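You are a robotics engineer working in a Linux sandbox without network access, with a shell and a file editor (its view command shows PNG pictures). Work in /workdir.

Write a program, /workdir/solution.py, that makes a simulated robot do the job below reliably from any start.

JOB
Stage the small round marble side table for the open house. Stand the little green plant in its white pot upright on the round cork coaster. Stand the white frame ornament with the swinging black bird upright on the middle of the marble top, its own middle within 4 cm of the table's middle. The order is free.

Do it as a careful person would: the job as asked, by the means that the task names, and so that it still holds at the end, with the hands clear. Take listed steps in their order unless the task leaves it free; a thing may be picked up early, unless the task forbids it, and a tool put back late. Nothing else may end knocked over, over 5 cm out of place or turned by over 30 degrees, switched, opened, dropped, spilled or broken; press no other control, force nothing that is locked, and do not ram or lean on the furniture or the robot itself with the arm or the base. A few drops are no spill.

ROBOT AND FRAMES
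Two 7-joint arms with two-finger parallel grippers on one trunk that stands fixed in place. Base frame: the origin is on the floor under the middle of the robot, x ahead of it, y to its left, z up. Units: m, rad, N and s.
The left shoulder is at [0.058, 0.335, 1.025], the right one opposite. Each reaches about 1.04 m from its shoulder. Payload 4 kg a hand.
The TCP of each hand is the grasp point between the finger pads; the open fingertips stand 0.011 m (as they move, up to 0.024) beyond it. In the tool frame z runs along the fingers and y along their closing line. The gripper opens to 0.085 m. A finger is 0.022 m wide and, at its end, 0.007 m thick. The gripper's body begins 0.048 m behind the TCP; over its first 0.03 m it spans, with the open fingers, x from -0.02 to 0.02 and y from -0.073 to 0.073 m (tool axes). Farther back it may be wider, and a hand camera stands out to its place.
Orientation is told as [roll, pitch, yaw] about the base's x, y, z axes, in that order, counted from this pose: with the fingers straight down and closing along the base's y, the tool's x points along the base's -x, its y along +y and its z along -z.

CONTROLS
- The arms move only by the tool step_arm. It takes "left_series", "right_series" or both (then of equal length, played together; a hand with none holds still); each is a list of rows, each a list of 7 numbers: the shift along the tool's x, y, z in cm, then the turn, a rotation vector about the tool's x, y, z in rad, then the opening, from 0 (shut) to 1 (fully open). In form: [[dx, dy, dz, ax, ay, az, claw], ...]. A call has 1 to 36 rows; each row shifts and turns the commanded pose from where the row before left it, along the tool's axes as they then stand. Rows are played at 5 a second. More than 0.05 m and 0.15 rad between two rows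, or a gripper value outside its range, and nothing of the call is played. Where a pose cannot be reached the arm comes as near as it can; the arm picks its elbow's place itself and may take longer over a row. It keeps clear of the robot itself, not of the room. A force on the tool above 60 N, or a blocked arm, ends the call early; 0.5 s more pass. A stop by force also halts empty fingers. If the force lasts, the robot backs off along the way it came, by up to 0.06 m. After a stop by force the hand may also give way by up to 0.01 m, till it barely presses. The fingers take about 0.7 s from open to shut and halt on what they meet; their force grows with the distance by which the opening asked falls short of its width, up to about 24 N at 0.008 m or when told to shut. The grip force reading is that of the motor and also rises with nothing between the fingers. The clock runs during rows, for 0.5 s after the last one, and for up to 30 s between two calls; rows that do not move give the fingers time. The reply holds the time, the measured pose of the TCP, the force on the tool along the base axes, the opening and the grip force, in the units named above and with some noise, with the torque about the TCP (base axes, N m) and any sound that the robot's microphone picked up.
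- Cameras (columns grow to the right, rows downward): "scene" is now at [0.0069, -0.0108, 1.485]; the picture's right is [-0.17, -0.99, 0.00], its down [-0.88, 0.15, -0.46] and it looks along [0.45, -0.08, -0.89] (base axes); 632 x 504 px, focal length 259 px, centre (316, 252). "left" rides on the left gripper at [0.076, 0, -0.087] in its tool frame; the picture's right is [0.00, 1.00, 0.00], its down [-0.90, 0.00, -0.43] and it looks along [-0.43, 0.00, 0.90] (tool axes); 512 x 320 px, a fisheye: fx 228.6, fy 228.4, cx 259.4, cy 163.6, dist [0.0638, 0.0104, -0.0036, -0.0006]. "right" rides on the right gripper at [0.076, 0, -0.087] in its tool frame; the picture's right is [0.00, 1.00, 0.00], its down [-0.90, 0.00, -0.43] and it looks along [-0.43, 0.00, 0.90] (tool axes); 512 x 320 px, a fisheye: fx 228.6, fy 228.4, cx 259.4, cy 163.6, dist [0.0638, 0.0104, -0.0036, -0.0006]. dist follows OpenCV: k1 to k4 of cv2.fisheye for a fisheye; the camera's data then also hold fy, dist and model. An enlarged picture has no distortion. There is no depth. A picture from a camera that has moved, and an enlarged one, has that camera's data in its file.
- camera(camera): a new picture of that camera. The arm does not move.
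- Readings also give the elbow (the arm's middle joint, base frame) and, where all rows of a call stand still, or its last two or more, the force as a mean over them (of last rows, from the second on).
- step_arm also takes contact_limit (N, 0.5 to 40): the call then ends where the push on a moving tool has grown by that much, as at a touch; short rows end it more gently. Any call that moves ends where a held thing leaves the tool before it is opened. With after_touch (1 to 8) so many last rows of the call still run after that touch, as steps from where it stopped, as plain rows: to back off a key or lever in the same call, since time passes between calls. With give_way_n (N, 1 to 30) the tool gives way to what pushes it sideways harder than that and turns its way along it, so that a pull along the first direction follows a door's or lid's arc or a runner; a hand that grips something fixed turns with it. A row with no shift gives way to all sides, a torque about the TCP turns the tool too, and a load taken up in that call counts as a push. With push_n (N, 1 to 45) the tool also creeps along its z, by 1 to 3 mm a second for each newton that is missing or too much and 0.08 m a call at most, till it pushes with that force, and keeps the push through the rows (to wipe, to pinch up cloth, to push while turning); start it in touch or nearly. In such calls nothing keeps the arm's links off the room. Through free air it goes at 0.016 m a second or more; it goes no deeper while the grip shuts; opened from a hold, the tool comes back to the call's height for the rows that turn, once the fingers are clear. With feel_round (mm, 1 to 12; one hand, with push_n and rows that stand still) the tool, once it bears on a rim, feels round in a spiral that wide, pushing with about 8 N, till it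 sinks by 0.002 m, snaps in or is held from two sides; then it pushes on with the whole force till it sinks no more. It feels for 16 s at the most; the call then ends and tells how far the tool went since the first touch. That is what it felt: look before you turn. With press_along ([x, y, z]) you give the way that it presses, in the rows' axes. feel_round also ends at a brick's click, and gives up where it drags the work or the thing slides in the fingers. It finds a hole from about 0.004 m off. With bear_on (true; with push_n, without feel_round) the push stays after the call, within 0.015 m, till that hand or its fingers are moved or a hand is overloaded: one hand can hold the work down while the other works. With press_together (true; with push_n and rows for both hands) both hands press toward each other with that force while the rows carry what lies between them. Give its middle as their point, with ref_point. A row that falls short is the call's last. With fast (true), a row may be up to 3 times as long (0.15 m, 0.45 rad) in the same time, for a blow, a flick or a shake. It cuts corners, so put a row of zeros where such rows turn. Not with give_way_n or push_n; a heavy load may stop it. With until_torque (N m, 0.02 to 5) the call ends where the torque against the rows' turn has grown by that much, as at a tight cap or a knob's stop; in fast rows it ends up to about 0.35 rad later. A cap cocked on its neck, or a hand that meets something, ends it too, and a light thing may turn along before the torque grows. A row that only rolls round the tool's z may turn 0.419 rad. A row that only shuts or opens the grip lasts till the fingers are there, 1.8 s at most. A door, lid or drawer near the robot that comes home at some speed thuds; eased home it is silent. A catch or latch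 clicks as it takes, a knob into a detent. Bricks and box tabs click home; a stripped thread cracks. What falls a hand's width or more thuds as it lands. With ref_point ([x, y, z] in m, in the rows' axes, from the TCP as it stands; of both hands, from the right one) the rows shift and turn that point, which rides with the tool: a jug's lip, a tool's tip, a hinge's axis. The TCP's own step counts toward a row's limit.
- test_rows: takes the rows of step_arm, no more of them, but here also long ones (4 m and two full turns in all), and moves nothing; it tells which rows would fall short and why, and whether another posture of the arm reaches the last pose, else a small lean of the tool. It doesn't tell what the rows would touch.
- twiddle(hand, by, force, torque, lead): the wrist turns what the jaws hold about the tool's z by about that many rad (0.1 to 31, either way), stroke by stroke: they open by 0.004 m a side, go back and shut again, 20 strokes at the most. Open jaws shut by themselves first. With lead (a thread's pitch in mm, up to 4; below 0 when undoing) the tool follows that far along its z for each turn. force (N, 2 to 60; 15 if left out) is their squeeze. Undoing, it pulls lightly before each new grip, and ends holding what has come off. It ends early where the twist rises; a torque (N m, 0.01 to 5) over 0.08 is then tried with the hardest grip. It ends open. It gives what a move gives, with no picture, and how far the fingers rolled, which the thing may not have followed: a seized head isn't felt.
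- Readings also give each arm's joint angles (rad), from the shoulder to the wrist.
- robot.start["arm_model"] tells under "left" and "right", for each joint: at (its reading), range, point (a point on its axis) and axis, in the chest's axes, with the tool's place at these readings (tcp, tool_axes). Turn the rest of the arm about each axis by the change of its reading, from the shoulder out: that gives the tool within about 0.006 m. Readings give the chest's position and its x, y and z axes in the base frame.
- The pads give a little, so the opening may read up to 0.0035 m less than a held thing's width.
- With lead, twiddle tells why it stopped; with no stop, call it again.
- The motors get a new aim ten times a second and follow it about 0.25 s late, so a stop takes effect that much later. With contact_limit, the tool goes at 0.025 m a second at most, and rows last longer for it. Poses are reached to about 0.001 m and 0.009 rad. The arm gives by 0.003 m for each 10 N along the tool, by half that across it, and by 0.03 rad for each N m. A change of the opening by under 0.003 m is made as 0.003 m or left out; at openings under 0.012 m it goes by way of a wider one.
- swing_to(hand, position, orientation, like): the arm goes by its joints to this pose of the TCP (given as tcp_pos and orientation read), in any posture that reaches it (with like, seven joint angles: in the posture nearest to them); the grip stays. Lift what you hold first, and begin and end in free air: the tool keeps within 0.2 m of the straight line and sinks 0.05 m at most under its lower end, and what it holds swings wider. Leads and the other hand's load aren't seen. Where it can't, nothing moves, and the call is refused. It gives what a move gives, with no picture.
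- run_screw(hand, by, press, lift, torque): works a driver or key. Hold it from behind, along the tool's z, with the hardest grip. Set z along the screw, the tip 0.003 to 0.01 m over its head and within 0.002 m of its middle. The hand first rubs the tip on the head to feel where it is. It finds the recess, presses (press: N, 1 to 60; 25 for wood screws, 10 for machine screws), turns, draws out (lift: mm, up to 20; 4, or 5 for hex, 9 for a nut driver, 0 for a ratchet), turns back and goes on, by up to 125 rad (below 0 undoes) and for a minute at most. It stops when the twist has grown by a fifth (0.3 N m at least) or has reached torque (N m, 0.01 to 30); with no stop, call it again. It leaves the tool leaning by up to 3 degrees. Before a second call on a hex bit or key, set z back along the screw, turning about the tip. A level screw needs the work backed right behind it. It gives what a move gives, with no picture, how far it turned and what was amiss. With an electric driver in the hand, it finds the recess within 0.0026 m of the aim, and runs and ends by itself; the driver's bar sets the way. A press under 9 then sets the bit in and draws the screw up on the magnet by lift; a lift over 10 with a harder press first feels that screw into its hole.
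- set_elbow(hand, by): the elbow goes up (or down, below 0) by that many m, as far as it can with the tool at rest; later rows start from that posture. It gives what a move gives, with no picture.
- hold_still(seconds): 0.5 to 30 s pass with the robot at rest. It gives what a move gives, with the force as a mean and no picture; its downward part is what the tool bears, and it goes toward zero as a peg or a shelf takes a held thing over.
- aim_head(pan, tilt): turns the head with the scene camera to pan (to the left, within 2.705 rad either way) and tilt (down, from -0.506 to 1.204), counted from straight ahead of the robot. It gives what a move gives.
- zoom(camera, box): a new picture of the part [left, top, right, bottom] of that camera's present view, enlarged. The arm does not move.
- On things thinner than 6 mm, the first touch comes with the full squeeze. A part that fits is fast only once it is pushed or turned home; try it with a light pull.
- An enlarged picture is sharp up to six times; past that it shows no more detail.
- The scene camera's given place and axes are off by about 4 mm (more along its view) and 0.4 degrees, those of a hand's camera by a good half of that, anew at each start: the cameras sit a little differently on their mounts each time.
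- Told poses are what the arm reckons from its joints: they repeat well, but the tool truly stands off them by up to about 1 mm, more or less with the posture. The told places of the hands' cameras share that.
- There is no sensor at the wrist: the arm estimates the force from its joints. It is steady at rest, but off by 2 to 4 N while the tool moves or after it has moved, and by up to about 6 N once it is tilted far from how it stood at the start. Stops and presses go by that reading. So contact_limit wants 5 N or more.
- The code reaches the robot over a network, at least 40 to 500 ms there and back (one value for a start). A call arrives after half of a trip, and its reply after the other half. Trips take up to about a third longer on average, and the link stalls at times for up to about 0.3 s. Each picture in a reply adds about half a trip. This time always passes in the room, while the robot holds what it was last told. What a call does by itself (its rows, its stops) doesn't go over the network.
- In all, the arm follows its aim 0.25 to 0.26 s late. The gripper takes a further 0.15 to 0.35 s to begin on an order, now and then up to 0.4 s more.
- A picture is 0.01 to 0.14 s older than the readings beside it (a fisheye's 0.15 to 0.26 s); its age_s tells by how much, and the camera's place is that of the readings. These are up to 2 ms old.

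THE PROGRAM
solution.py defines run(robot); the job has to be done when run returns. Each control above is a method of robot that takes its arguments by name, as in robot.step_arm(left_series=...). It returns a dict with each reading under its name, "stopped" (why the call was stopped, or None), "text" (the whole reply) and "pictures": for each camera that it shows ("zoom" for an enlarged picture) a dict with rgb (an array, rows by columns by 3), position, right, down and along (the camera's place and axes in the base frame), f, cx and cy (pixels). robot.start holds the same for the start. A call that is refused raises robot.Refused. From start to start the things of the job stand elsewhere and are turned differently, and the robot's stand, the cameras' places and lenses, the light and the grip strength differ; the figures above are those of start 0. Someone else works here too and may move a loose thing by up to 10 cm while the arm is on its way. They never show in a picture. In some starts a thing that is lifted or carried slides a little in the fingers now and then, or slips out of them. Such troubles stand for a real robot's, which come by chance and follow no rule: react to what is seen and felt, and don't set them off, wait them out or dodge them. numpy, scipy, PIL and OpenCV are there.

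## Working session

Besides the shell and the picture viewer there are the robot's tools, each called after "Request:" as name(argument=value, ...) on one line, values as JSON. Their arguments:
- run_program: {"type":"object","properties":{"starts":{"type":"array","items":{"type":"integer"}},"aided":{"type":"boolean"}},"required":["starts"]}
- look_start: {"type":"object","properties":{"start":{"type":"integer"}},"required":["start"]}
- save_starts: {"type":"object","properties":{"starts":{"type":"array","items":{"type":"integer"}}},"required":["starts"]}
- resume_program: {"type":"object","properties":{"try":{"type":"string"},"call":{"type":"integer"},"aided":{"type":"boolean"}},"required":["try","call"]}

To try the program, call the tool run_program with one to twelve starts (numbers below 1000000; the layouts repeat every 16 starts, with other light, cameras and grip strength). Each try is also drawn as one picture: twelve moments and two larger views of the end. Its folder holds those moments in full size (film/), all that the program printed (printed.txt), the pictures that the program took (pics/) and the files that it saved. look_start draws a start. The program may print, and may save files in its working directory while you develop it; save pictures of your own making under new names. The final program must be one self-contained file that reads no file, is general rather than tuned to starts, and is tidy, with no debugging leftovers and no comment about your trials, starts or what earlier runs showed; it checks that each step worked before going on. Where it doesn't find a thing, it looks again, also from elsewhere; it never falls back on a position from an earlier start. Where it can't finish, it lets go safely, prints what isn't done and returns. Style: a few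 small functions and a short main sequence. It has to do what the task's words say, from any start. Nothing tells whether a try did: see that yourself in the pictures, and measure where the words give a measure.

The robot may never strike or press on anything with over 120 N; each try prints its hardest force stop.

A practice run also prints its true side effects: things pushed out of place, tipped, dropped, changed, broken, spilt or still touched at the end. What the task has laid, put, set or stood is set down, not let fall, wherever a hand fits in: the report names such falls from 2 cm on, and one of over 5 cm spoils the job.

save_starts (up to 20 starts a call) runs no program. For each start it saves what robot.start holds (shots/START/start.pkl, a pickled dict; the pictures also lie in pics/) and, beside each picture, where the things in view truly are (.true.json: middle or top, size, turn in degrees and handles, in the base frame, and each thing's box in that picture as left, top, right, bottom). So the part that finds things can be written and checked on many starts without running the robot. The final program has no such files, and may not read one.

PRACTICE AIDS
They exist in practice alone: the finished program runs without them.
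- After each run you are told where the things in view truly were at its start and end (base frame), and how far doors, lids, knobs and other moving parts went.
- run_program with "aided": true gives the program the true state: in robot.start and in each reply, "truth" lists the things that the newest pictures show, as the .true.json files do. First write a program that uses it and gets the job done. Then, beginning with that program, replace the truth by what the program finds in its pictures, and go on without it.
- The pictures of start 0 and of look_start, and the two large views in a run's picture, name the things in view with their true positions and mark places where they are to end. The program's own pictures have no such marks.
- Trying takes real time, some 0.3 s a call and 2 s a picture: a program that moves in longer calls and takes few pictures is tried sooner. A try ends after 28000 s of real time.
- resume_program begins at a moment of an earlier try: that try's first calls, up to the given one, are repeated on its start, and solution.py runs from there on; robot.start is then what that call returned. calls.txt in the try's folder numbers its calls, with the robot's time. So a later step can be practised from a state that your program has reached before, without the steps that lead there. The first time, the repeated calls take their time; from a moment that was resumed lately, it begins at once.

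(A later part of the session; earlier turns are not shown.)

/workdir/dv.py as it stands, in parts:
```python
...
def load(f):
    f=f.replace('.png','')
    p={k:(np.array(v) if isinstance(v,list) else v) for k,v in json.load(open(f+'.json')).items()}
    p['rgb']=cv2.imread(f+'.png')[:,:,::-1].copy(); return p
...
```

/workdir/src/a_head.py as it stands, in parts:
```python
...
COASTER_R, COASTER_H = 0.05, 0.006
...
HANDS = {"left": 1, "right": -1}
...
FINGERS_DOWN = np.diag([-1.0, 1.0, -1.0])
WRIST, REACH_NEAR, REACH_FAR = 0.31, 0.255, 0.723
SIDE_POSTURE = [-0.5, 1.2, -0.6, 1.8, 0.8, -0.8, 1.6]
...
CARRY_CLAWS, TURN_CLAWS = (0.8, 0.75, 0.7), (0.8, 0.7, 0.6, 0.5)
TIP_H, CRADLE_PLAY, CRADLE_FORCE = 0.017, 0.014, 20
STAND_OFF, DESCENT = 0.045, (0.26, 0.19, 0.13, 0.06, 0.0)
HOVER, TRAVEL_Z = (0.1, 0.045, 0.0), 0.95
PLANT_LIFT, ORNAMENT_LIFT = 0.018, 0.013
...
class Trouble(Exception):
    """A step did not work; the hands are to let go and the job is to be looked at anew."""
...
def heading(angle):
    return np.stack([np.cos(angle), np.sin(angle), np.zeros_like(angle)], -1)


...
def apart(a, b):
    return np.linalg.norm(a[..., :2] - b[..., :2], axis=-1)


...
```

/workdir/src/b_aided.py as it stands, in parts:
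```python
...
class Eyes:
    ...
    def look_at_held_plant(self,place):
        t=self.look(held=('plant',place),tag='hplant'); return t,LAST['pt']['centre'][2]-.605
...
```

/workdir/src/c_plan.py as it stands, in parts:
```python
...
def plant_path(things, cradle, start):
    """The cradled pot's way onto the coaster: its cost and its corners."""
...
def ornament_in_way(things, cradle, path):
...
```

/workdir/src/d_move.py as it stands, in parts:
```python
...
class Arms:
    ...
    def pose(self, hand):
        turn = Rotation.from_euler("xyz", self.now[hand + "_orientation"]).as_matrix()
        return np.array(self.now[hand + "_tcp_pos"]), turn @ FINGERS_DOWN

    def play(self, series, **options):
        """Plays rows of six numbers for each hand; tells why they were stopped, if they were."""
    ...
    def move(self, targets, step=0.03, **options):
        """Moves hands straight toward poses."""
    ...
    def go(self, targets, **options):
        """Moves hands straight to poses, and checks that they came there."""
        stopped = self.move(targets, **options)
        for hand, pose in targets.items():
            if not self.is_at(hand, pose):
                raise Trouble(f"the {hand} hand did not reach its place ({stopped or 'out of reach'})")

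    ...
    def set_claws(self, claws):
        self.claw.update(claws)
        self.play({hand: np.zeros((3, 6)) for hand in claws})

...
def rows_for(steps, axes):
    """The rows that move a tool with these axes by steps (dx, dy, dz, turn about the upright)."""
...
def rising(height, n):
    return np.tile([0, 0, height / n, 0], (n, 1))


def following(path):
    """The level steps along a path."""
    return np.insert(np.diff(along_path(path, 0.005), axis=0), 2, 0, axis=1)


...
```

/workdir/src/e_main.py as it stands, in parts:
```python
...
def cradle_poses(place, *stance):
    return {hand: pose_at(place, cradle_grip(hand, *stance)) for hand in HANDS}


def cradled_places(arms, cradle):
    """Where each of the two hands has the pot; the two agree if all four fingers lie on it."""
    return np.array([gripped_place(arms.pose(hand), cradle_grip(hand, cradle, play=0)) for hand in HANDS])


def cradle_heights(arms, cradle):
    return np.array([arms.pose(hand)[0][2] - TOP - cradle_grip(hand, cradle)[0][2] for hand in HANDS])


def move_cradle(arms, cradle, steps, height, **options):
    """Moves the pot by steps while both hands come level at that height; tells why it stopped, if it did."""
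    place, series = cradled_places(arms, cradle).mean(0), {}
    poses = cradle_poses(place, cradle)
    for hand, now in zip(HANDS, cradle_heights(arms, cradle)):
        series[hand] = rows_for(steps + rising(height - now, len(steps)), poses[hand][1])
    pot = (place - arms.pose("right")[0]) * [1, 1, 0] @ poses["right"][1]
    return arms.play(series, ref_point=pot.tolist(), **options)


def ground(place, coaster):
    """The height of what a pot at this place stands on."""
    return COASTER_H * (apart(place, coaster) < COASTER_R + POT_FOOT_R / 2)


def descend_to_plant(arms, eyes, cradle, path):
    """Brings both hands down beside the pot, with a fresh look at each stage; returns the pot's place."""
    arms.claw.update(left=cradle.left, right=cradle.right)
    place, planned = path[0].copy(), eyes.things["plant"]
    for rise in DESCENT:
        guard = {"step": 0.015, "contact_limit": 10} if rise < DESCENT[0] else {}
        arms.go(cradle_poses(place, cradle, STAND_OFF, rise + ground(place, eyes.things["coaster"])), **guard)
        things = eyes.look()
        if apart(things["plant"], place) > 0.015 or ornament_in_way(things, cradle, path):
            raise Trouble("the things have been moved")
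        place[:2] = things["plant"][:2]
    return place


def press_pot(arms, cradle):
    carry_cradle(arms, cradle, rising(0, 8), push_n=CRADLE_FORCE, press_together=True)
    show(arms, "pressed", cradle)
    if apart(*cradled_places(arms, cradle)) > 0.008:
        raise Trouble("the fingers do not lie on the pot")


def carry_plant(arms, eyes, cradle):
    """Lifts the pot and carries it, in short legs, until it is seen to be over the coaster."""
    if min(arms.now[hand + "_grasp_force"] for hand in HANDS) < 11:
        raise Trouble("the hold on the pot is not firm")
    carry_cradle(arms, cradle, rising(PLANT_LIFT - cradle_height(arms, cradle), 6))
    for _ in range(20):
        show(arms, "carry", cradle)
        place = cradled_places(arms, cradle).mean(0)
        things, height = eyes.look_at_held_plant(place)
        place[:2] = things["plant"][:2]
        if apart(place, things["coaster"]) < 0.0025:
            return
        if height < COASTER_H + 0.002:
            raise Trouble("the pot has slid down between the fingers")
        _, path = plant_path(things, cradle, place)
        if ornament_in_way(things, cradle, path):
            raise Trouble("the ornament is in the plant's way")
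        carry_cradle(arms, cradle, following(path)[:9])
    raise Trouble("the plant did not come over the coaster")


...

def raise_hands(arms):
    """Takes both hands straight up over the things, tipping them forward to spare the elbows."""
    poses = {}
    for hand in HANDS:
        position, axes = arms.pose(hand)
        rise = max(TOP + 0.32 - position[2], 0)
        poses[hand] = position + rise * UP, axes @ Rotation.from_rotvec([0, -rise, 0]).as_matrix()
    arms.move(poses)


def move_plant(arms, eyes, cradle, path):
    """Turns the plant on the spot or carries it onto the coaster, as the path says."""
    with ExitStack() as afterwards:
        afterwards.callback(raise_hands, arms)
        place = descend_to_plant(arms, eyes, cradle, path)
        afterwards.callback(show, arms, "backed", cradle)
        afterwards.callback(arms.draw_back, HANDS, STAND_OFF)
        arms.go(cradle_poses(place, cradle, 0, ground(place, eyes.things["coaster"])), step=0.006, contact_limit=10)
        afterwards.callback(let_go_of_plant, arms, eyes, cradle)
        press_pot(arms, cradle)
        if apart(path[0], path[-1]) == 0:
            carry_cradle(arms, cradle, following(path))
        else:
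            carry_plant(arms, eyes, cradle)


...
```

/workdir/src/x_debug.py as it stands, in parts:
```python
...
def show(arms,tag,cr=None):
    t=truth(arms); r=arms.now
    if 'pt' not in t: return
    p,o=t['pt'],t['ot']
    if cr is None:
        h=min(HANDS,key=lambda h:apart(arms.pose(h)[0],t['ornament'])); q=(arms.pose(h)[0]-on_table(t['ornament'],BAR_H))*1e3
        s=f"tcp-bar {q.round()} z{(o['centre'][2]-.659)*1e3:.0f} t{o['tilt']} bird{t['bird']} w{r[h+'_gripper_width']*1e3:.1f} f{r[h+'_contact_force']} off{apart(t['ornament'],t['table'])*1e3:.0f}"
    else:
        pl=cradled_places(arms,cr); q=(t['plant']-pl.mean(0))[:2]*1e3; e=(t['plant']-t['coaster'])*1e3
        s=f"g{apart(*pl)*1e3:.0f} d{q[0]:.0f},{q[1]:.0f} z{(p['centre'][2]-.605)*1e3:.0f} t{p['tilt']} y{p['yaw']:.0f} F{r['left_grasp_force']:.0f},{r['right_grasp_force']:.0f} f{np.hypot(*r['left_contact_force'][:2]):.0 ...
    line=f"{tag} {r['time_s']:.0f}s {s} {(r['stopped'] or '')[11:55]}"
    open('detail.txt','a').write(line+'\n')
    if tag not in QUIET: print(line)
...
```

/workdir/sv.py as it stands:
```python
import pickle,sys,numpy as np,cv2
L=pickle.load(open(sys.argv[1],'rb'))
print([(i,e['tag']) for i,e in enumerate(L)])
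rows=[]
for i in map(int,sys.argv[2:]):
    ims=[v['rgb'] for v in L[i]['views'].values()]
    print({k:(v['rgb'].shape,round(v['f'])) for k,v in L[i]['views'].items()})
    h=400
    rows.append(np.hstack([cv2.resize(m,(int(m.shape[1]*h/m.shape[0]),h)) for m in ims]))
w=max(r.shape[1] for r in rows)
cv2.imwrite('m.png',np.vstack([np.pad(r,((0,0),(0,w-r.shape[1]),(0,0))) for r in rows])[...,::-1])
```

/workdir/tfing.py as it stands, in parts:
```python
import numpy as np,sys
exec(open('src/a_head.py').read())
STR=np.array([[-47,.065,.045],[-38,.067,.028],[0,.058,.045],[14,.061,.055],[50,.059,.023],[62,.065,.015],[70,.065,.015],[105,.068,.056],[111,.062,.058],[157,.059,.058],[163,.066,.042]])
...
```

```bash
cd /workdir/src; python - <<'EOF'
s=open('e_main.py').read()
a=s.index('def move_cradle'); b=s.index('def ground')
s=s[:a]+'''def move_cradle(arms, cradle, steps, height, **options):
    """Moves the pot by steps while both hands come level at that height."""
    place, series = cradled_places(arms, cradle).mean(0), {}
    poses = cradle_poses(place, cradle)
    for hand, now in zip(HANDS, cradle_heights(arms, cradle)):
        series[hand] = rows_for(steps + rising(height - now, len(steps)), poses[hand][1])
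    pot = (place - arms.pose("right")[0]) * [1, 1, 0] @ poses["right"][1]
    if arms.play(series, ref_point=pot.tolist(), **options):
        show(arms, "STOP", cradle)
        raise Trouble("the hands lost their hold on the pot")


'''+s[b:]
s=s.replace('place, planned = path[0].copy(), eyes.things["plant"]','place = path[0].copy()')
a=s.index('def press_pot'); b=s.index('def raise_hands')
s=s[:a]+'''def press_pot(arms, cradle, height):
    move_cradle(arms, cradle, np.zeros((8, 4)), height, push_n=CRADLE_FORCE, press_together=True)
    show(arms, "pressed", cradle)
    if apart(*cradled_places(arms, cradle)) > 0.008:
        raise Trouble("the fingers do not lie on the pot")


def carry_plant(arms, eyes, cradle):
    """Lifts the pot and carries it, in short legs, until it is seen to be over the coaster."""
    if min(arms.now[hand + "_grasp_force"] for hand in HANDS) < 11:
        raise Trouble("the hold on the pot is not firm")
    move_cradle(arms, cradle, np.zeros((6, 4)), PLANT_LIFT)
    for _ in range(20):
        show(arms, "carry", cradle)
        place = cradled_places(arms, cradle).mean(0)
        things, height = eyes.look_at_held_plant(place)
        place[:2] = things["plant"][:2]
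        if apart(place, things["coaster"]) < 0.0025:
            return
        if height < COASTER_H + 0.002:
            raise Trouble("the pot has slid down between the fingers")
        _, path = plant_path(things, cradle, place)
        if ornament_in_way(things, cradle, path):
            raise Trouble("the ornament is in the plant's way")
        move_cradle(arms, cradle, following(path)[:9], PLANT_LIFT)
    raise Trouble("the plant did not come over the coaster")


def set_pot_down(arms, eyes, cradle):
    place = cradled_places(arms, cradle).mean(0)
    move_cradle(arms, cradle, np.zeros((6, 4)), ground(place, eyes.things["coaster"]) - 0.002)
    show(arms, "set", cradle)


def free_pot(arms, cradle):
    """Parts the hands little by little, and opens any fingers that are still sprung onto the pot."""
    across = heading(cradled_places(arms, cradle)[:, 2].mean() + np.pi / 2)
    for _ in range(5):
        arms.move({hand: (arms.pose(hand)[0] + 0.0065 * side * across, arms.pose(hand)[1])
                   for hand, side in HANDS.items()}, step=0.003)
        show(arms, "part", cradle)
        sprung = [hand for hand in HANDS if arms.now[hand + "_grasp_force"] > 3]
        if sprung:
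            arms.set_claws({hand: min(arms.now[hand + "_gripper_width"] / JAWS + 0.08, 1.0) for hand in sprung})
            show(arms, "wider", cradle)
        elif apart(*cradled_places(arms, cradle)) > 0.01:
            return


'''+s[b:]
a=s.index('        arms.go(cradle_poses(place, cradle, 0, ground'); b=s.index('        else:\n            carry_plant')
s=s[:a]+'''        height = ground(place, eyes.things["coaster"])
        arms.go(cradle_poses(place, cradle, 0, height), step=0.006, contact_limit=10)
        afterwards.callback(free_pot, arms, cradle)
        afterwards.callback(set_pot_down, arms, eyes, cradle)
        press_pot(arms, cradle, height)
        if apart(path[0], path[-1]) == 0:
            move_cradle(arms, cradle, following(path), height)
'''+s[b:]
open('e_main.py','w').write(s)
s=open('a_head.py').read()
s=s.replace('WRIST, REACH_NEAR, REACH_FAR = 0.31, 0.255, 0.723','JAWS, WRIST, REACH_NEAR, REACH_FAR = 0.085, 0.31, 0.255, 0.723')
open('a_head.py','w').write(s)
s=open('x_debug.py').read()
s=s.replace("""F{r['left_grasp_force']:.0f},{r['right_grasp_force']:.0f} f{""","""F{r['left_grasp_force']:.0f},{r['right_grasp_force']:.0f} w{r['left_gripper_width']/.085:.2f},{r['right_gripper_width']/.085:.2f} f{""")
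open('x_debug.py','w').write(s)
EOF
cat a_head.py c_plan.py d_move.py b_aided.py e_main.py x_debug.py > ../solution.py; python -m py_compile ../solution.py && echo ok
```

```text
ok
```

Request:
run_program(starts=[0,2,7,15], aided=true)

```text
start 0: the program ran to its end; ended at 135 s after 108 calls; force stops 0; side effects: none; picture: runs/027_start0/film.png
truly, at the start (base frame, m): potted succulent middle [0.486, 0.114, 0.605], turned -45.0 degrees; coaster top [0.527, -0.054, 0.536], turned 35.0 degrees; swing ornament middle [0.637, 0.064, 0.659], turned 46.0 degrees; marble side table top [0.569, -0.007, 0.53], turned -45.0 degrees; bird swing middle [0.638, 0.064, 0.634], turned to -1.9 degrees (shut -70.0, open 70.0); coaster middle [0.527, -0.054, 0.533], turned 35.0 degrees; marble side table middle [0.569, -0.007, 0.265], turned -45.0 degrees
truly, at the end (base frame, m): potted succulent middle [0.522, -0.049, 0.611], turned -35.0 degrees; swing ornament middle [0.591, 0.016, 0.659], turned -42.0 degrees; marble side table top [0.569, -0.007, 0.53], turned -45.0 degrees; bird swing middle [0.591, 0.015, 0.634], turned to -1.8 degrees (shut -70.0, open 70.0); coaster middle [0.526, -0.054, 0.533], turned 35.0 degrees
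truly, parts that move: bird swing turns from -70 (shut) to 70 (open) degrees: -1.9 at the start, -2.4 to -1.5 on the way, -1.8 at the end
plan [1.26 0.8  0.8 ] [ 6.  4. 12.] 0.0102
pressed 41s g1 d-1,1 z0 t0 y-46 F20,20 w0.85,0.84 f17,22 e-36,166 
set 63s g2 d-1,-0 z6 t0 y-40 F17,21 w0.84,0.84 f20,20 e2,0 
backed 70s g87 d12,1 z6 t0 y-35 F0,0 w0.92,0.93 f1,1 e-5,0 
The plant stands on the coaster and the ornament on the middle of the table.
END plant 5 ornament 32

start 2: the program ran to its end; ended at 135 s after 106 calls; force stops 0; side effects: none; picture: runs/027_start2/film.png
truly, at the start (base frame, m): potted succulent middle [0.475, 0.116, 0.605], turned 36.0 degrees; coaster top [0.416, -0.049, 0.536], turned -76.0 degrees; swing ornament middle [0.618, -0.075, 0.659], turned -149.0 degrees; marble side table top [0.532, 0.045, 0.53], turned -45.0 degrees; bird swing middle [0.617, -0.074, 0.634], turned to -1.9 degrees (shut -70.0, open 70.0); coaster middle [0.416, -0.049, 0.533], turned -76.0 degrees; marble side table middle [0.532, 0.045, 0.265], turned -45.0 degrees
truly, at the end (base frame, m): potted succulent middle [0.41, -0.05, 0.611], turned 43.0 degrees; swing ornament middle [0.533, 0.046, 0.659], turned 171.0 degrees; marble side table top [0.532, 0.045, 0.53], turned -45.0 degrees; bird swing middle [0.532, 0.045, 0.634], turned to -1.4 degrees (shut -70.0, open 70.0); coaster middle [0.415, -0.049, 0.533], turned -76.0 degrees
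truly, parts that move: bird swing turns from -70 (shut) to 70 (open) degrees: -1.9 at the start, -2.1 to -1.3 on the way, -1.4 at the end
plan [1.36 0.8  0.8 ] [-4. -2. -1.] 0.0102
pressed 42s g3 d1,-0 z0 t0 y36 F21,20 w0.83,0.82 f21,20 e69,164 
set 63s g6 d-1,5 z6 t1 y39 F38,18 w0.94,0.82 f16,15 e0,-0 
backed 72s g97 d9,2 z6 t0 y43 F0,0 w0.99,0.91 f2,1 e-1,-3 
The plant stands on the coaster and the ornament on the middle of the table.
END plant 3 ornament 1

start 7: the program ran to its end; ended at 163 s after 138 calls; force stops 0; side effects: none; picture: runs/027_start7/film.png
truly, at the start (base frame, m): potted succulent middle [0.597, 0.111, 0.605], turned -16.0 degrees; coaster top [0.523, -0.072, 0.536], turned -17.0 degrees; swing ornament middle [0.728, -0.014, 0.659], turned -127.0 degrees; marble side table top [0.605, 0.043, 0.53], turned -45.0 degrees; coaster middle [0.523, -0.072, 0.533], turned -17.0 degrees; bird swing middle [0.727, -0.014, 0.634], turned to -1.9 degrees (shut -70.0, open 70.0)
truly, at the end (base frame, m): potted succulent middle [0.517, -0.066, 0.611], turned -23.0 degrees; swing ornament middle [0.604, 0.044, 0.659], turned -71.0 degrees; marble side table top [0.605, 0.043, 0.53], turned -45.0 degrees; bird swing middle [0.605, 0.043, 0.634], turned to -1.3 degrees (shut -70.0, open 70.0); coaster middle [0.523, -0.072, 0.533], turned -17.0 degrees
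truly, parts that move: bird swing turns from -70 (shut) to 70 (open) degrees: -1.9 at the start, -2.2 to -1.1 on the way, -1.3 at the end
plan [1.26 0.7  0.8 ] [-6. -8. -9.] 0.0054
pressed 40s g3 d1,-1 z0 t0 y-14 F20,20 w0.72,0.84 f20,17 e83,179 
STOP 45s g9 d2,3 z13 t4 y-20 F1,8 w0.68,0.78 f5,1 e69,148 row 8 (left hand): the held thing left the t
set 47s g7 d2,1 z0 t0 y-21 F1,11 w0.71,0.79 f3,5 e69,145 
backed 50s g90 d16,-1 z0 t0 y-21 F0,0 w0.71,0.80 f1,3 e69,146 
Starting over: the hands lost their hold on the pot.
plan [1.26 0.7  0.8 ] [-10. -10. -10.] 0.0059
pressed 81s g2 d-0,-1 z0 t0 y-21 F21,20 w0.73,0.84 f20,19 e76,146 
set 98s g3 d1,-1 z6 t1 y-21 F21,18 w0.73,0.83 f25,20 e0,0 
backed 107s g97 d15,-3 z6 t0 y-23 F0,0 w0.81,0.92 f0,2 e-6,1 
The plant stands on the coaster and the ornament on the middle of the table.
END plant 6 ornament 1

start 15: the program ran to its end; ended at 167 s after 145 calls; force stops 0; side effects: none; picture: runs/027_start15/film.png
truly, at the start (base frame, m): potted succulent middle [0.591, 0.044, 0.605], turned -149.0 degrees; coaster top [0.48, -0.107, 0.536], turned 118.0 degrees; swing ornament middle [0.684, -0.065, 0.659], turned 45.0 degrees; marble side table top [0.585, 0.002, 0.53], turned -45.0 degrees; bird swing middle [0.685, -0.066, 0.634], turned to -1.9 degrees (shut -70.0, open 70.0); coaster middle [0.48, -0.107, 0.533], turned 118.0 degrees; marble side table middle [0.585, 0.002, 0.265], turned -45.0 degrees
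truly, at the end (base frame, m): potted succulent middle [0.474, -0.111, 0.611], turned -168.0 degrees; swing ornament middle [0.588, 0.0, 0.659], turned 93.0 degrees; marble side table top [0.585, 0.002, 0.53], turned -45.0 degrees; bird swing middle [0.587, 0.0, 0.634], turned to -1.2 degrees (shut -70.0, open 70.0); coaster middle [0.48, -0.106, 0.533], turned 118.0 degrees
truly, parts that move: bird swing turns from -70 (shut) to 70 (open) degrees: -1.9 at the start, -1.9 to -0.6 on the way, -1.2 at the end
plan [1.15 0.8  0.5 ] [-26. -41.] 0.005
pressed 40s g3 d0,-1 z0 t0 y-149 F21,19 w0.84,0.53 f17,21 e113,156 
set 43s g3 d1,-1 z1 t1 y-164 F20,15 w0.83,0.51 f19,19 e110,160 
backed 49s g86 d16,-13 z0 t0 y-165 F0,0 w0.84,0.54 f2,1 e110,156 
plan [1.36 0.8  0.75] [-12. -20. -12.] 0.0098
pressed 87s g2 d0,1 z0 t0 y-167 F22,18 w0.84,0.78 f19,19 e118,159 
set 108s g2 d0,1 z6 t0 y-171 F22,19 w0.84,0.78 f21,24 e-1,-2 
backed 117s g98 d8,-1 z6 t0 y-168 F0,0 w0.92,0.86 f3,2 e-9,-1 
The plant stands on the coaster and the ornament on the middle of the table.
END plant 9 ornament 4
```

```bash
cd /workdir/runs; for s in 0 7 15; do echo == $s; grep -v -e ocarry -e oset 027_start$s/detail.txt | cut -c1-110 | tail -n 12; done
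```

```text
== 0
carry 43s g1 d-1,-0 z17 t0 y-46 F20,21 w0.85,0.84 f18,19 e-36,165 
carry 47s g1 d-0,-0 z19 t0 y-47 F19,20 w0.85,0.84 f19,19 e-39,121 
carry 51s g2 d-1,-0 z18 t0 y-48 F19,21 w0.85,0.84 f20,20 e-45,76 
carry 54s g2 d-1,-0 z19 t0 y-48 F19,21 w0.85,0.84 f20,19 e-47,31 
carry 58s g2 d-1,-1 z19 t0 y-43 F18,21 w0.85,0.84 f19,19 e-11,6 
carry 60s g2 d-1,0 z19 t0 y-40 F18,21 w0.84,0.84 f20,19 e1,0 
set 63s g2 d-1,-0 z6 t0 y-40 F17,21 w0.84,0.84 f20,20 e2,0 
part 64s g3 d-0,-1 z6 t0 y-39 F15,21 w0.83,0.84 f11,12 e-0,0 
wider 66s g9 d-0,-1 z6 t0 y-35 F2,2 w0.92,0.94 f2,5 e-3,0 
part 67s g1 d-0,-1 z6 t0 y-35 F0,0 w0.92,0.93 f2,1 e-5,0 
part 68s g14 d-0,-2 z6 t0 y-35 F0,0 w0.92,0.93 f1,1 e-5,0 
backed 70s g87 d12,1 z6 t0 y-35 F0,0 w0.92,0.93 f1,1 e-5,0 
== 7
carry 83s g3 d-0,-2 z17 t1 y-21 F22,21 w0.73,0.84 f21,18 e76,145 
carry 86s g2 d-0,-2 z19 t1 y-21 F21,20 w0.73,0.84 f23,18 e56,107 
carry 89s g3 d0,-2 z18 t2 y-21 F21,18 w0.73,0.83 f25,22 e38,69 
carry 93s g3 d1,-2 z19 t2 y-21 F22,19 w0.73,0.83 f25,21 e17,29 
carry 96s g3 d1,-1 z17 t1 y-21 F21,19 w0.73,0.83 f25,22 e0,0 
set 98s g3 d1,-1 z6 t1 y-21 F21,18 w0.73,0.83 f25,20 e0,0 
part 100s g3 d1,-1 z6 t1 y-21 F19,19 w0.72,0.83 f15,11 e-3,0 
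wider 101s g4 d3,-2 z7 t1 y-23 F3,4 w0.82,0.93 f10,7 e-3,0 
part 102s g4 d3,-1 z6 t0 y-23 F0,0 w0.81,0.92 f3,2 e-6,1 
part 104s g9 d3,-1 z6 t0 y-23 F0,0 w0.81,0.92 f2,3 e-6,1 
part 105s g23 d3,-1 z6 t0 y-23 F0,0 w0.81,0.92 f1,4 e-6,1 
backed 107s g97 d15,-3 z6 t0 y-23 F0,0 w0.81,0.92 f0,2 e-6,1 
== 15
carry 94s g2 d0,-0 z19 t0 y-173 F22,18 w0.84,0.78 f21,21 e69,115 
carry 98s g2 d-0,1 z18 t1 y-172 F21,18 w0.84,0.78 f21,22 e47,79 
carry 100s g2 d0,1 z18 t1 y-171 F22,19 w0.84,0.78 f20,22 e27,43 
carry 104s g2 d1,1 z18 t1 y-170 F22,18 w0.84,0.78 f22,22 e7,10 
carry 106s g2 d0,1 z19 t1 y-170 F22,18 w0.84,0.78 f23,23 e-1,-0 
set 108s g2 d0,1 z6 t0 y-171 F22,19 w0.84,0.78 f21,24 e-1,-2 
part 109s g2 d-0,-0 z6 t0 y-171 F22,18 w0.84,0.77 f12,14 e-4,-2 
wider 112s g10 d-0,0 z6 t0 y-171 F2,17 w0.93,0.87 f4,6 e-8,-2 
part 113s g5 d0,1 z6 t0 y-168 F1,0 w0.92,0.96 f2,0 e-9,-1 row 3 (right hand): the held thing left the 
part 114s g10 d0,1 z6 t0 y-168 F0,0 w0.92,0.86 f2,1 e-9,-1 
part 115s g21 d0,1 z6 t0 y-168 F0,0 w0.92,0.86 f1,1 e-9,-1 
backed 117s g98 d8,-1 z6 t0 y-168 F0,0 w0.92,0.86 f3,2 e-9,-1 
```

```bash
cd /workdir/src; python - <<'EOF'
s=open('e_main.py').read()
a=s.index('def set_pot_down'); b=s.index('def raise_hands')
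s=s[:a]+'''def set_pot_down(arms, eyes, cradle):
    height = ground(cradled_places(arms, cradle).mean(0), eyes.things["coaster"]) - 0.001
    move_cradle(arms, cradle, np.zeros((6, 4)), height)
    show(arms, "set", cradle)
    move_cradle(arms, cradle, np.zeros((8, 4)), height, push_n=5, press_together=True)
    show(arms, "eased", cradle)


def free_pot(arms, cradle):
    """Parts the hands little by little, and opens any fingers that are still sprung onto the pot."""
    for _ in range(10):
        left, right = cradled_places(arms, cradle)
        across = heading((left[2] + right[2] + np.pi) / 2)
        sprung = [hand for hand in HANDS if arms.now[hand + "_grasp_force"] > 3 and arms.claw[hand] < 1]
        if sprung:
            arms.set_claws({hand: min(arms.claw[hand] + 0.1, 1.0) for hand in sprung})
            show(arms, "wider", cradle)
        elif (left - right) @ across < 0.012:
            arms.move({hand: (arms.pose(hand)[0] + 0.007 * side * across, arms.pose(hand)[1])
                       for hand, side in HANDS.items()}, step=0.003)
            show(arms, "part", cradle)


'''+s[b:]
open('e_main.py','w').write(s)
s=open('a_head.py').read()
s=s.replace('JAWS, WRIST, REACH_NEAR, REACH_FAR = 0.085, 0.31,','WRIST, REACH_NEAR, REACH_FAR = 0.31,')
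open('a_head.py','w').write(s)
EOF
cat a_head.py c_plan.py d_move.py b_aided.py e_main.py x_debug.py > ../solution.py; python -m py_compile ../solution.py && echo ok
```

```text
ok
```

Request:
run_program(starts=[8,9,10,13], aided=true)

```text
start 8: the program ran to its end; ended at 140 s after 110 calls; force stops 0; side effects: none; picture: runs/028_start8/film.png
truly, at the start (base frame, m): potted succulent middle [0.447, 0.111, 0.605], turned -45.0 degrees; coaster top [0.494, -0.119, 0.536], turned 122.0 degrees; swing ornament middle [0.624, 0.005, 0.659], turned 54.0 degrees; marble side table top [0.53, -0.009, 0.53], turned -45.0 degrees; coaster middle [0.494, -0.119, 0.533], turned 122.0 degrees; bird swing middle [0.625, 0.005, 0.634], turned to -1.9 degrees (shut -70.0, open 70.0); marble side table middle [0.53, -0.009, 0.265], turned -45.0 degrees
truly, at the end (base frame, m): potted succulent middle [0.488, -0.112, 0.611], turned -62.0 degrees; swing ornament middle [0.527, -0.009, 0.659], turned -6.0 degrees; marble side table top [0.53, -0.009, 0.53], turned -45.0 degrees; bird swing middle [0.528, -0.009, 0.634], turned to -1.5 degrees (shut -70.0, open 70.0); coaster middle [0.494, -0.12, 0.533], turned 122.0 degrees
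truly, parts that move: bird swing turns from -70 (shut) to 70 (open) degrees: -1.9 at the start, -1.9 to -1.1 on the way, -1.5 at the end
plan [1.26 0.8  0.8 ] [  4.  -8. -11.] 0.008
pressed 41s g1 d-1,-1 z0 t0 y-44 F16,15 w0.84,0.85 f20,21 e-44,227 
set 66s g1 d-0,-0 z6 t0 y-60 F16,17 w0.84,0.85 f18,18 e-1,1 
eased 68s g2 d-0,-1 z7 t1 y-60 F14,15 w0.83,0.84 f5,6 e-6,0 
backed 74s g95 d11,-1 z6 t0 y-62 F0,0 w0.91,0.91 f3,1 e-9,4 
The plant stands on the coaster and the ornament on the middle of the table.
END plant 10 ornament 3

start 9: the program ran to its end; ended at 163 s after 104 calls; force stops 0; side effects: none; picture: runs/028_start9/film.png
truly, at the start (base frame, m): potted succulent middle [0.501, 0.158, 0.605], turned 44.0 degrees; coaster top [0.479, -0.049, 0.536], turned 42.0 degrees; swing ornament middle [0.622, 0.082, 0.659], turned 64.0 degrees; marble side table top [0.579, 0.069, 0.53], turned -45.0 degrees; bird swing middle [0.623, 0.082, 0.634], turned to -1.9 degrees (shut -70.0, open 70.0); coaster middle [0.479, -0.049, 0.533], turned 42.0 degrees
truly, at the end (base frame, m): potted succulent middle [0.469, -0.049, 0.611], turned 30.0 degrees; swing ornament middle [0.582, 0.071, 0.659], turned 92.0 degrees; marble side table top [0.579, 0.069, 0.53], turned -45.0 degrees; bird swing middle [0.581, 0.071, 0.634], turned to -1.3 degrees (shut -70.0, open 70.0); coaster middle [0.479, -0.049, 0.533], turned 42.0 degrees
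truly, parts that move: bird swing turns from -70 (shut) to 70 (open) degrees: -1.9 at the start, -1.9 to -1.3 on the way, -1.3 at the end
plan [1.36 0.8  0.7 ] [ -2.  -8. -11.] 0.0101
pressed 57s g3 d1,-0 z0 t0 y43 F19,17 w0.83,0.72 f21,19 e32,207 
set 87s g3 d0,0 z6 t0 y33 F18,21 w0.82,0.72 f19,17 e0,-1 
STOP 89s g4 d1,-2 z6 t0 y30 F1,6 w0.81,0.73 f5,4 e-4,-3 row 7 (left hand): the held thing left the t
backed 95s g93 d7,-4 z6 t0 y30 F0,0 w0.81,0.81 f1,3 e-6,-3 
Starting over: the hands lost their hold on the pot.
The plant stands on the coaster and the ornament on the middle of the table.
END plant 7 ornament 4

start 10: the program ran to its end; ended at 134 s after 104 calls; force stops 0; side effects: none; picture: runs/028_start10/film.png
truly, at the start (base frame, m): potted succulent middle [0.463, 0.038, 0.605], turned -45.0 degrees; coaster top [0.441, -0.168, 0.536], turned -167.0 degrees; swing ornament middle [0.609, -0.088, 0.659], turned -34.0 degrees; marble side table top [0.546, -0.082, 0.53], turned -45.0 degrees; bird swing middle [0.609, -0.089, 0.634], turned to -1.9 degrees (shut -70.0, open 70.0); coaster middle [0.441, -0.168, 0.533], turned -167.0 degrees; marble side table middle [0.546, -0.082, 0.265], turned -45.0 degrees
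truly, at the end (base frame, m): potted succulent middle [0.439, -0.161, 0.611], turned -51.0 degrees; swing ornament middle [0.543, -0.082, 0.659], turned -34.0 degrees; marble side table top [0.546, -0.082, 0.53], turned -45.0 degrees; bird swing middle [0.543, -0.082, 0.634], turned to -1.2 degrees (shut -70.0, open 70.0); coaster middle [0.44, -0.169, 0.533], turned -166.0 degrees
truly, parts that move: bird swing turns from -70 (shut) to 70 (open) degrees: -1.9 at the start, -1.9 to -1.2 on the way, -1.2 at the end
plan [1.36 0.8  0.8 ] [0. 4. 0.] 0.0102
pressed 41s g3 d0,-0 z0 t0 y-45 F17,18 w0.83,0.82 f19,22 e25,202 
set 66s g4 d-0,-0 z6 t0 y-52 F17,18 w0.83,0.82 f22,22 e-0,-0 
STOP 69s g12 d1,3 z6 t0 y-51 F2,6 w0.81,0.71 f5,6 e-1,5 row 7 (left hand): the held thing left the t
backed 73s g100 d9,-0 z6 t0 y-51 F0,0 w0.80,0.90 f2,2 e-3,4 
Starting over: the hands lost their hold on the pot.
The plant stands on the coaster and the ornament on the middle of the table.
END plant 5 ornament 3

start 13: the program ran to its end; ended at 137 s after 101 calls; force stops 0; side effects: none; picture: runs/028_start13/film.png
truly, at the start (base frame, m): potted succulent middle [0.704, 0.062, 0.605], turned -172.0 degrees; coaster top [0.619, -0.095, 0.536], turned -45.0 degrees; swing ornament middle [0.767, -0.116, 0.659], turned -137.0 degrees; marble side table top [0.753, -0.034, 0.53], turned -45.0 degrees; coaster middle [0.619, -0.095, 0.533], turned -45.0 degrees; bird swing middle [0.766, -0.115, 0.634], turned to -1.9 degrees (shut -70.0, open 70.0)
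truly, at the end (base frame, m): potted succulent middle [0.617, -0.112, 0.611], turned -167.0 degrees; coaster top [0.619, -0.095, 0.536], turned -45.0 degrees; swing ornament middle [0.756, -0.035, 0.659], turned -105.0 degrees; marble side table top [0.753, -0.034, 0.53], turned -45.0 degrees; bird swing middle [0.756, -0.035, 0.634], turned to -1.5 degrees (shut -70.0, open 70.0); coaster middle [0.619, -0.095, 0.533], turned -45.0 degrees
truly, parts that move: bird swing turns from -70 (shut) to 70 (open) degrees: -1.9 at the start, -2 to -1.3 on the way, -1.5 at the end
plan [1.36 0.7  0.8 ] [-8. -8. -8.] 0.0099
pressed 47s g3 d0,-0 z0 t0 y-173 F16,18 w0.72,0.83 f18,20 e90,163 
STOP 75s g6 d-3,-8 z6 t1 y-167 F0,42 w0.67,0.95 f3,2 e-6,-14 row 6 (left hand): the held thing left the t
backed 83s g97 d7,-8 z6 t0 y-167 F0,0 w0.71,1.00 f1,0 e-5,-13 
Starting over: the hands lost their hold on the pot.
The plant stands on the coaster and the ornament on the middle of the table.
END plant 14 ornament 3
```

```bash
cd /workdir/src; python - <<'EOF'
s=open('e_main.py').read()
a=s.index('def set_pot_down'); b=s.index('def raise_hands')
s=s[:a]+'''def set_pot_down(arms, eyes, cradle):
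    height = ground(cradled_places(arms, cradle).mean(0), eyes.things["coaster"])
    move_cradle(arms, cradle, np.zeros((6, 4)), height - 0.002)
    show(arms, "set", cradle)


def free_pot(arms, cradle):
    """Parts the hands little by little, and opens any fingers that are still sprung onto the pot."""
    sprung = []
    for _ in range(10):
        left, right = cradled_places(arms, cradle)
        across = heading((left[2] + right[2] + np.pi) / 2)
        if sprung:
            arms.set_claws({hand: min(arms.claw[hand] + 0.1, 1.0) for hand in sprung})
            show(arms, "wider", cradle)
        elif (left - right) @ across < 0.012:
            arms.move({hand: (arms.pose(hand)[0] + 0.008 * side * across, arms.pose(hand)[1])
                       for hand, side in HANDS.items()}, step=0.003)
            show(arms, "part", cradle)
        sprung = [hand for hand in HANDS if arms.now[hand + "_grasp_force"] > 3 and arms.claw[hand] < 1]


'''+s[b:]
s=s.replace('''        place[:2] = things["plant"][:2]
        if apart(place, things["coaster"]) < 0.0025:''','''        place[:2] = (things["plant"] - SPRING_BACK * heading(place[2]))[:2]
        if apart(place, things["coaster"]) < 0.0025:''')
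open('e_main.py','w').write(s)
s=open('a_head.py').read()
s=s.replace('TIP_H, CRADLE_PLAY, CRADLE_FORCE = 0.017, 0.014, 20','TIP_H, CRADLE_PLAY, CRADLE_FORCE = 0.017, 0.014, 20\nSPRING_BACK = 0.005  # the pot comes this far toward the robot as the press is taken off')
open('a_head.py','w').write(s)
EOF
cd ..; ls -la runs/*/log.pkl | awk '{print $9,$5}' | tr '\n' ' '; python sv.py runs/028_start8/log.pkl 0 3 5 8
```

```text
runs/011_start0/log.pkl 1941029 runs/011_start14/log.pkl 5 runs/011_start3/log.pkl 5822651 runs/011_start4/log.pkl 11673997 runs/014_start17/log.pkl 32498693 runs/014_start18/log.pkl 5909039 runs/014_start23/log.pkl 35453099 runs/014_start27/log.pkl 12802652 runs/014_start29/log.pkl 5909039 runs/014_start31/log.pkl 29544287 runs/016_start17/log.pkl 14772257 runs/016_start18/log.pkl 35453099 runs/016_start23/log.pkl 29544287 runs/016_start27/log.pkl 20681069 runs/016_start29/log.pkl 17726663 runs/016_start31/log.pkl 26589881 runs/021_start1/log.pkl 36887307 runs/021_start11/log.pkl 29121662 runs/021_start4/log.pkl 50477113 runs/022_start15/log.pkl 102895765 runs/022_start3/log.pkl 42711609 runs/022_start4/log.pkl 34945829 runs/024_start18/log.pkl 34945646 runs/024_start23/log.pkl 25238586 runs/024_start27/log.pkl 21355762 runs/025_start12/log.pkl 50477376 runs/025_start14/log.pkl 38828921 runs/025_start3/log.pkl 89305602 runs/025_start5/log.pkl 38828724 runs/025_start6/log.pkl 36887460 runs/026_start1/log.pkl 25238586 runs/026_start10/log.pkl 25238586 runs/027_start0/log.pkl 34945993 runs/027_start15/log.pkl 48535917 runs/027_start2/log.pkl 34945993 runs/027_start7/log.pkl 46594448 runs/028_start10/log.pkl 36887443 runs/028_start13/log.pkl 34945982 runs/028_start8/log.pkl 36887460 runs/028_start9/log.pkl 36887443 [(0, 'survey'), (1, 'look'), (2, 'look'),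 (3, 'look'), (4, 'look'), (5, 'look'), (6, 'hplant'), (7, 'hplant'), (8, 'hplant'), (9, 'hplant'), (10, 'hplant'), (11, 'hplant'), (12, 'hplant'), (13, 'survey'), (14, 'look'), (15, 'look'), (16, 'look'), (17, 'horn'), (18, 'survey')]
{'scene': ((504, 632, 3), 841), 'left': ((320, 512, 3), 229), 'right': ((320, 512, 3), 229)}
{'scene': ((504, 632, 3), 841), 'left': ((320, 512, 3), 229), 'right': ((320, 512, 3), 229)}
{'scene': ((504, 632, 3), 841), 'left': ((320, 512, 3), 229), 'right': ((320, 512, 3), 229)}
{'scene': ((504, 632, 3), 841), 'left': ((320, 512, 3), 229), 'right': ((320, 512, 3), 229)}
```

View /workdir/m.png

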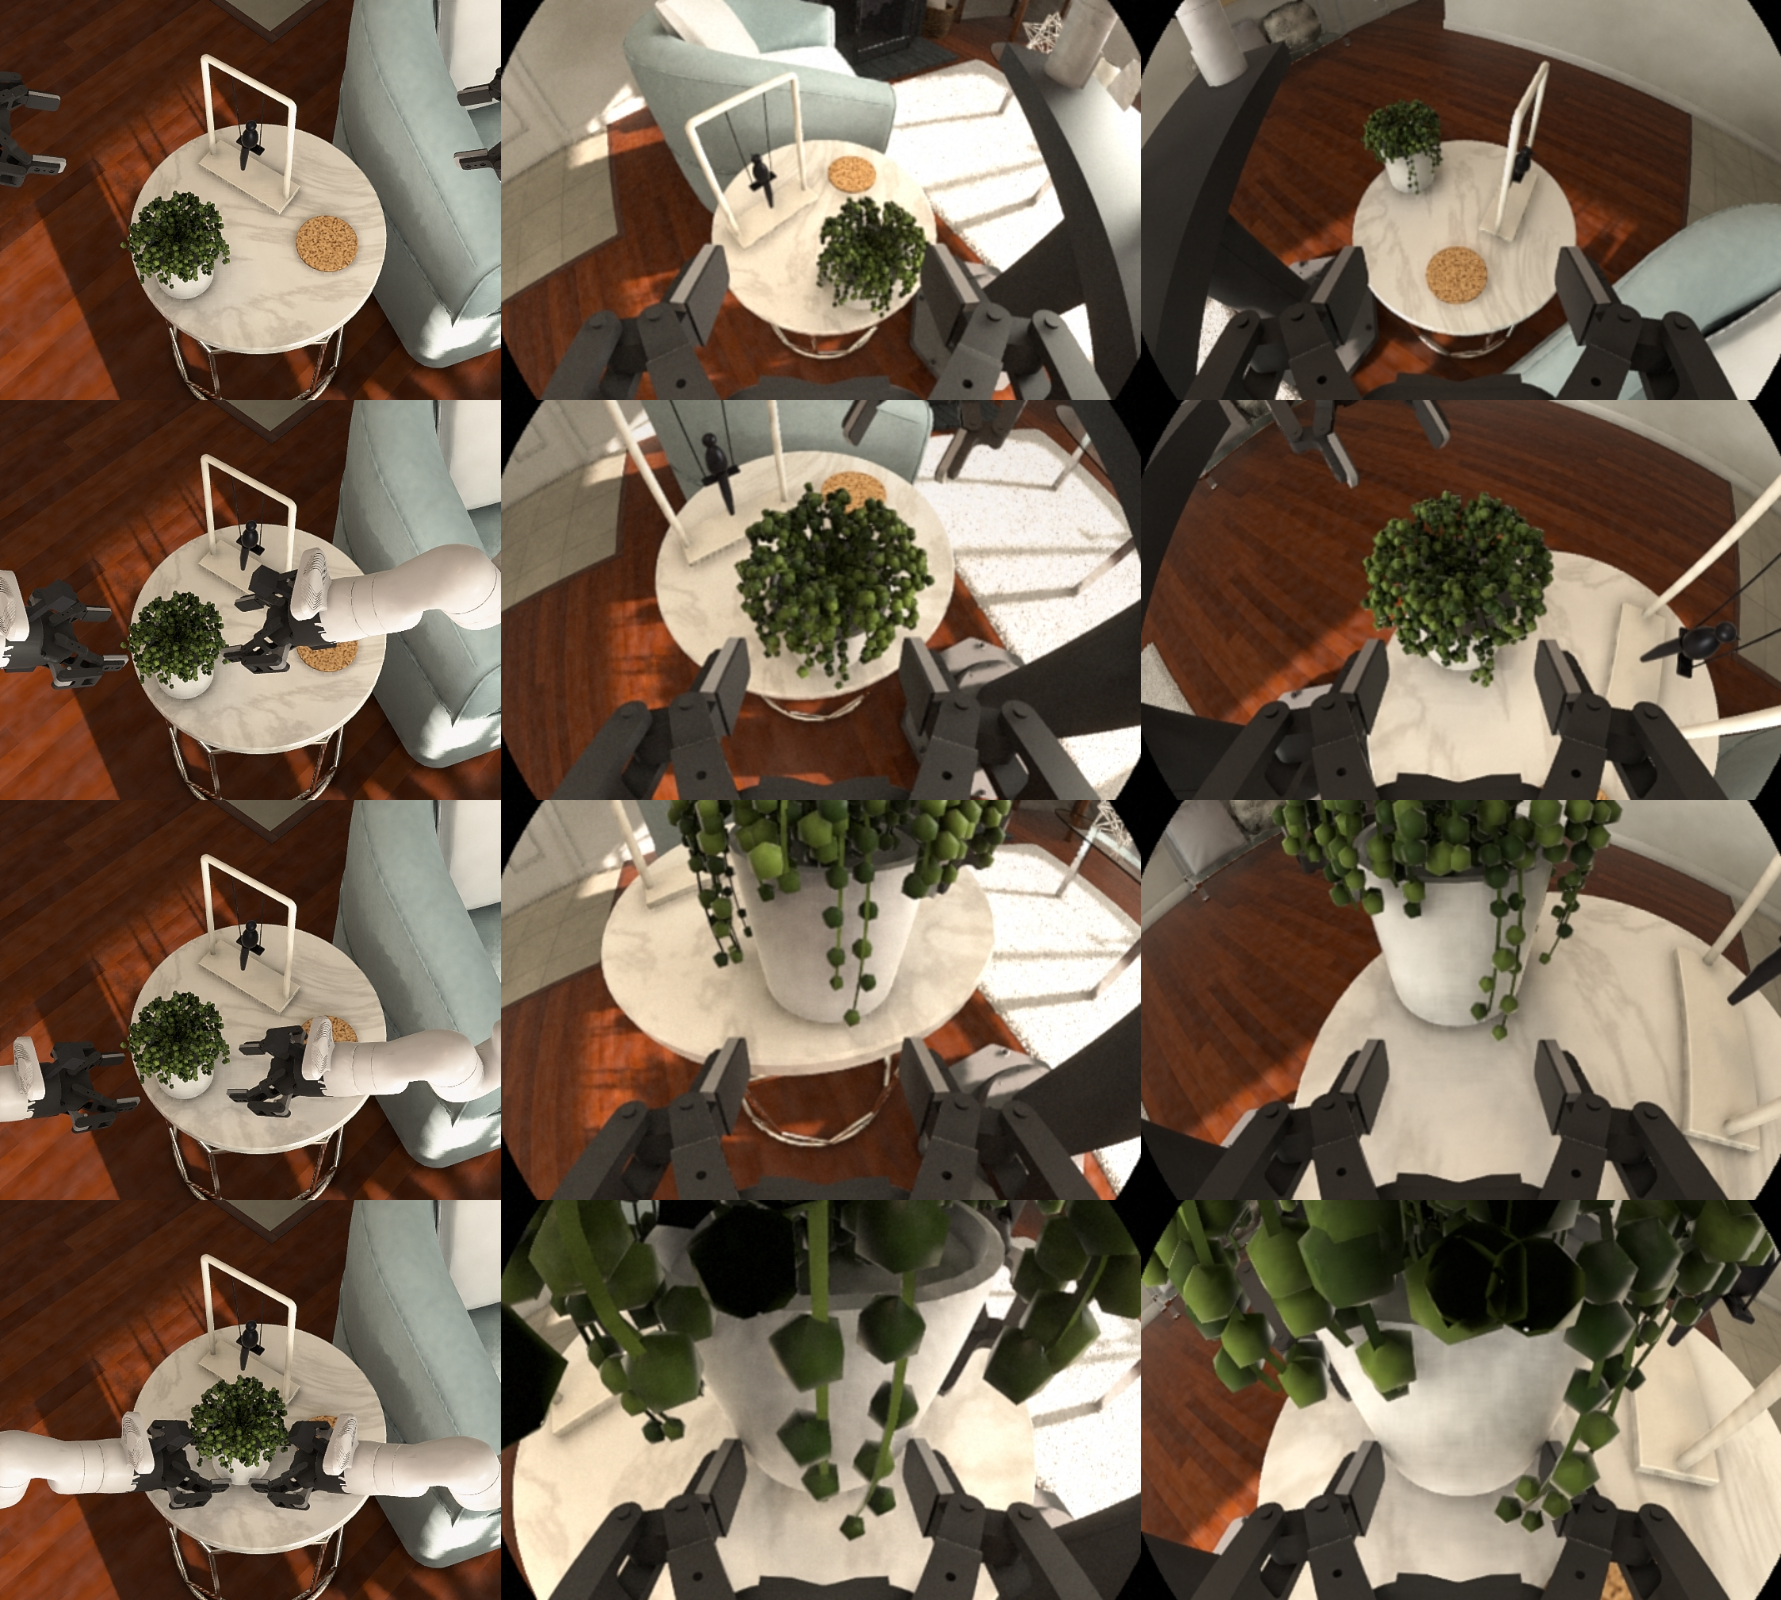

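```bash
cd /workdir; cat > mk_ds.py <<'EOF'
import pickle,glob,numpy as np,cv2,re
fs=sorted(f for f in glob.glob('runs/0[2-9]*/log.pkl'))
tiles=[]
for f in fs:
    L=pickle.load(open(f,'rb'))
    e=L[0]; 
    if 'views' not in e: print(f,'old'); continue
    print(f,len(L),''.join(x['tag'][0] if x['tag']!='horn' else 'o' for x in L))
    im=cv2.resize(e['views']['scene']['rgb'],(316,252),interpolation=cv2.INTER_AREA)
    cv2.putText(im,f[5:-8],(3,15),0,.5,(255,255,0),1); tiles.append(im)
while len(tiles)%6: tiles.append(tiles[0]*0)
cv2.imwrite('m.png',np.vstack([np.hstack(tiles[i:i+6]) for i in range(0,len(tiles),6)])[...,::-1])
EOF
python mk_ds.py
```

```text
runs/021_start1/log.pkl 19 slllsllllllllslllls
runs/021_start11/log.pkl 15 sllllllllslllls
runs/021_start4/log.pkl 26 sllllllllslllllslllllsssss
runs/022_start15/log.pkl 53 slllllslllsllllllllslllllllslllllllslllllllsllllsllll
runs/022_start3/log.pkl 22 sllllllsllllllllslllls
runs/022_start4/log.pkl 18 slllslllllllslllls
runs/024_start18/log.pkl 18 slllllssssssssssss
runs/024_start23/log.pkl 13 slllllsssssss
runs/024_start27/log.pkl 11 slllllsssss
runs/025_start12/log.pkl 26 slllllslllllhhhhhhhhslllos
runs/025_start14/log.pkl 20 slllllhhhhhhhhslllos
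runs/025_start3/log.pkl 46 slllllslllslllllslllllslllllslllllhhhhhhslllos
runs/025_start5/log.pkl 20 slllslllllhhhhslllos
runs/025_start6/log.pkl 19 slllllhhhhhhhslllos
runs/026_start1/log.pkl 13 sllllllllssss
runs/026_start10/log.pkl 13 slllllsssssss
runs/027_start0/log.pkl 18 slllllhhhhhhslllos
runs/027_start15/log.pkl 25 slllllslllllhhhhhhhslllos
runs/027_start2/log.pkl 18 slllllhhhhhhslllos
runs/027_start7/log.pkl 24 slllllhslllllhhhhhslllos
runs/028_start10/log.pkl 19 slllllhhhhhhhslllos
runs/028_start13/log.pkl 18 slllllhhhhhhslllos
runs/028_start8/log.pkl 19 slllllhhhhhhhslllos
runs/028_start9/log.pkl 19 slllllhhhhhhhslllos
```

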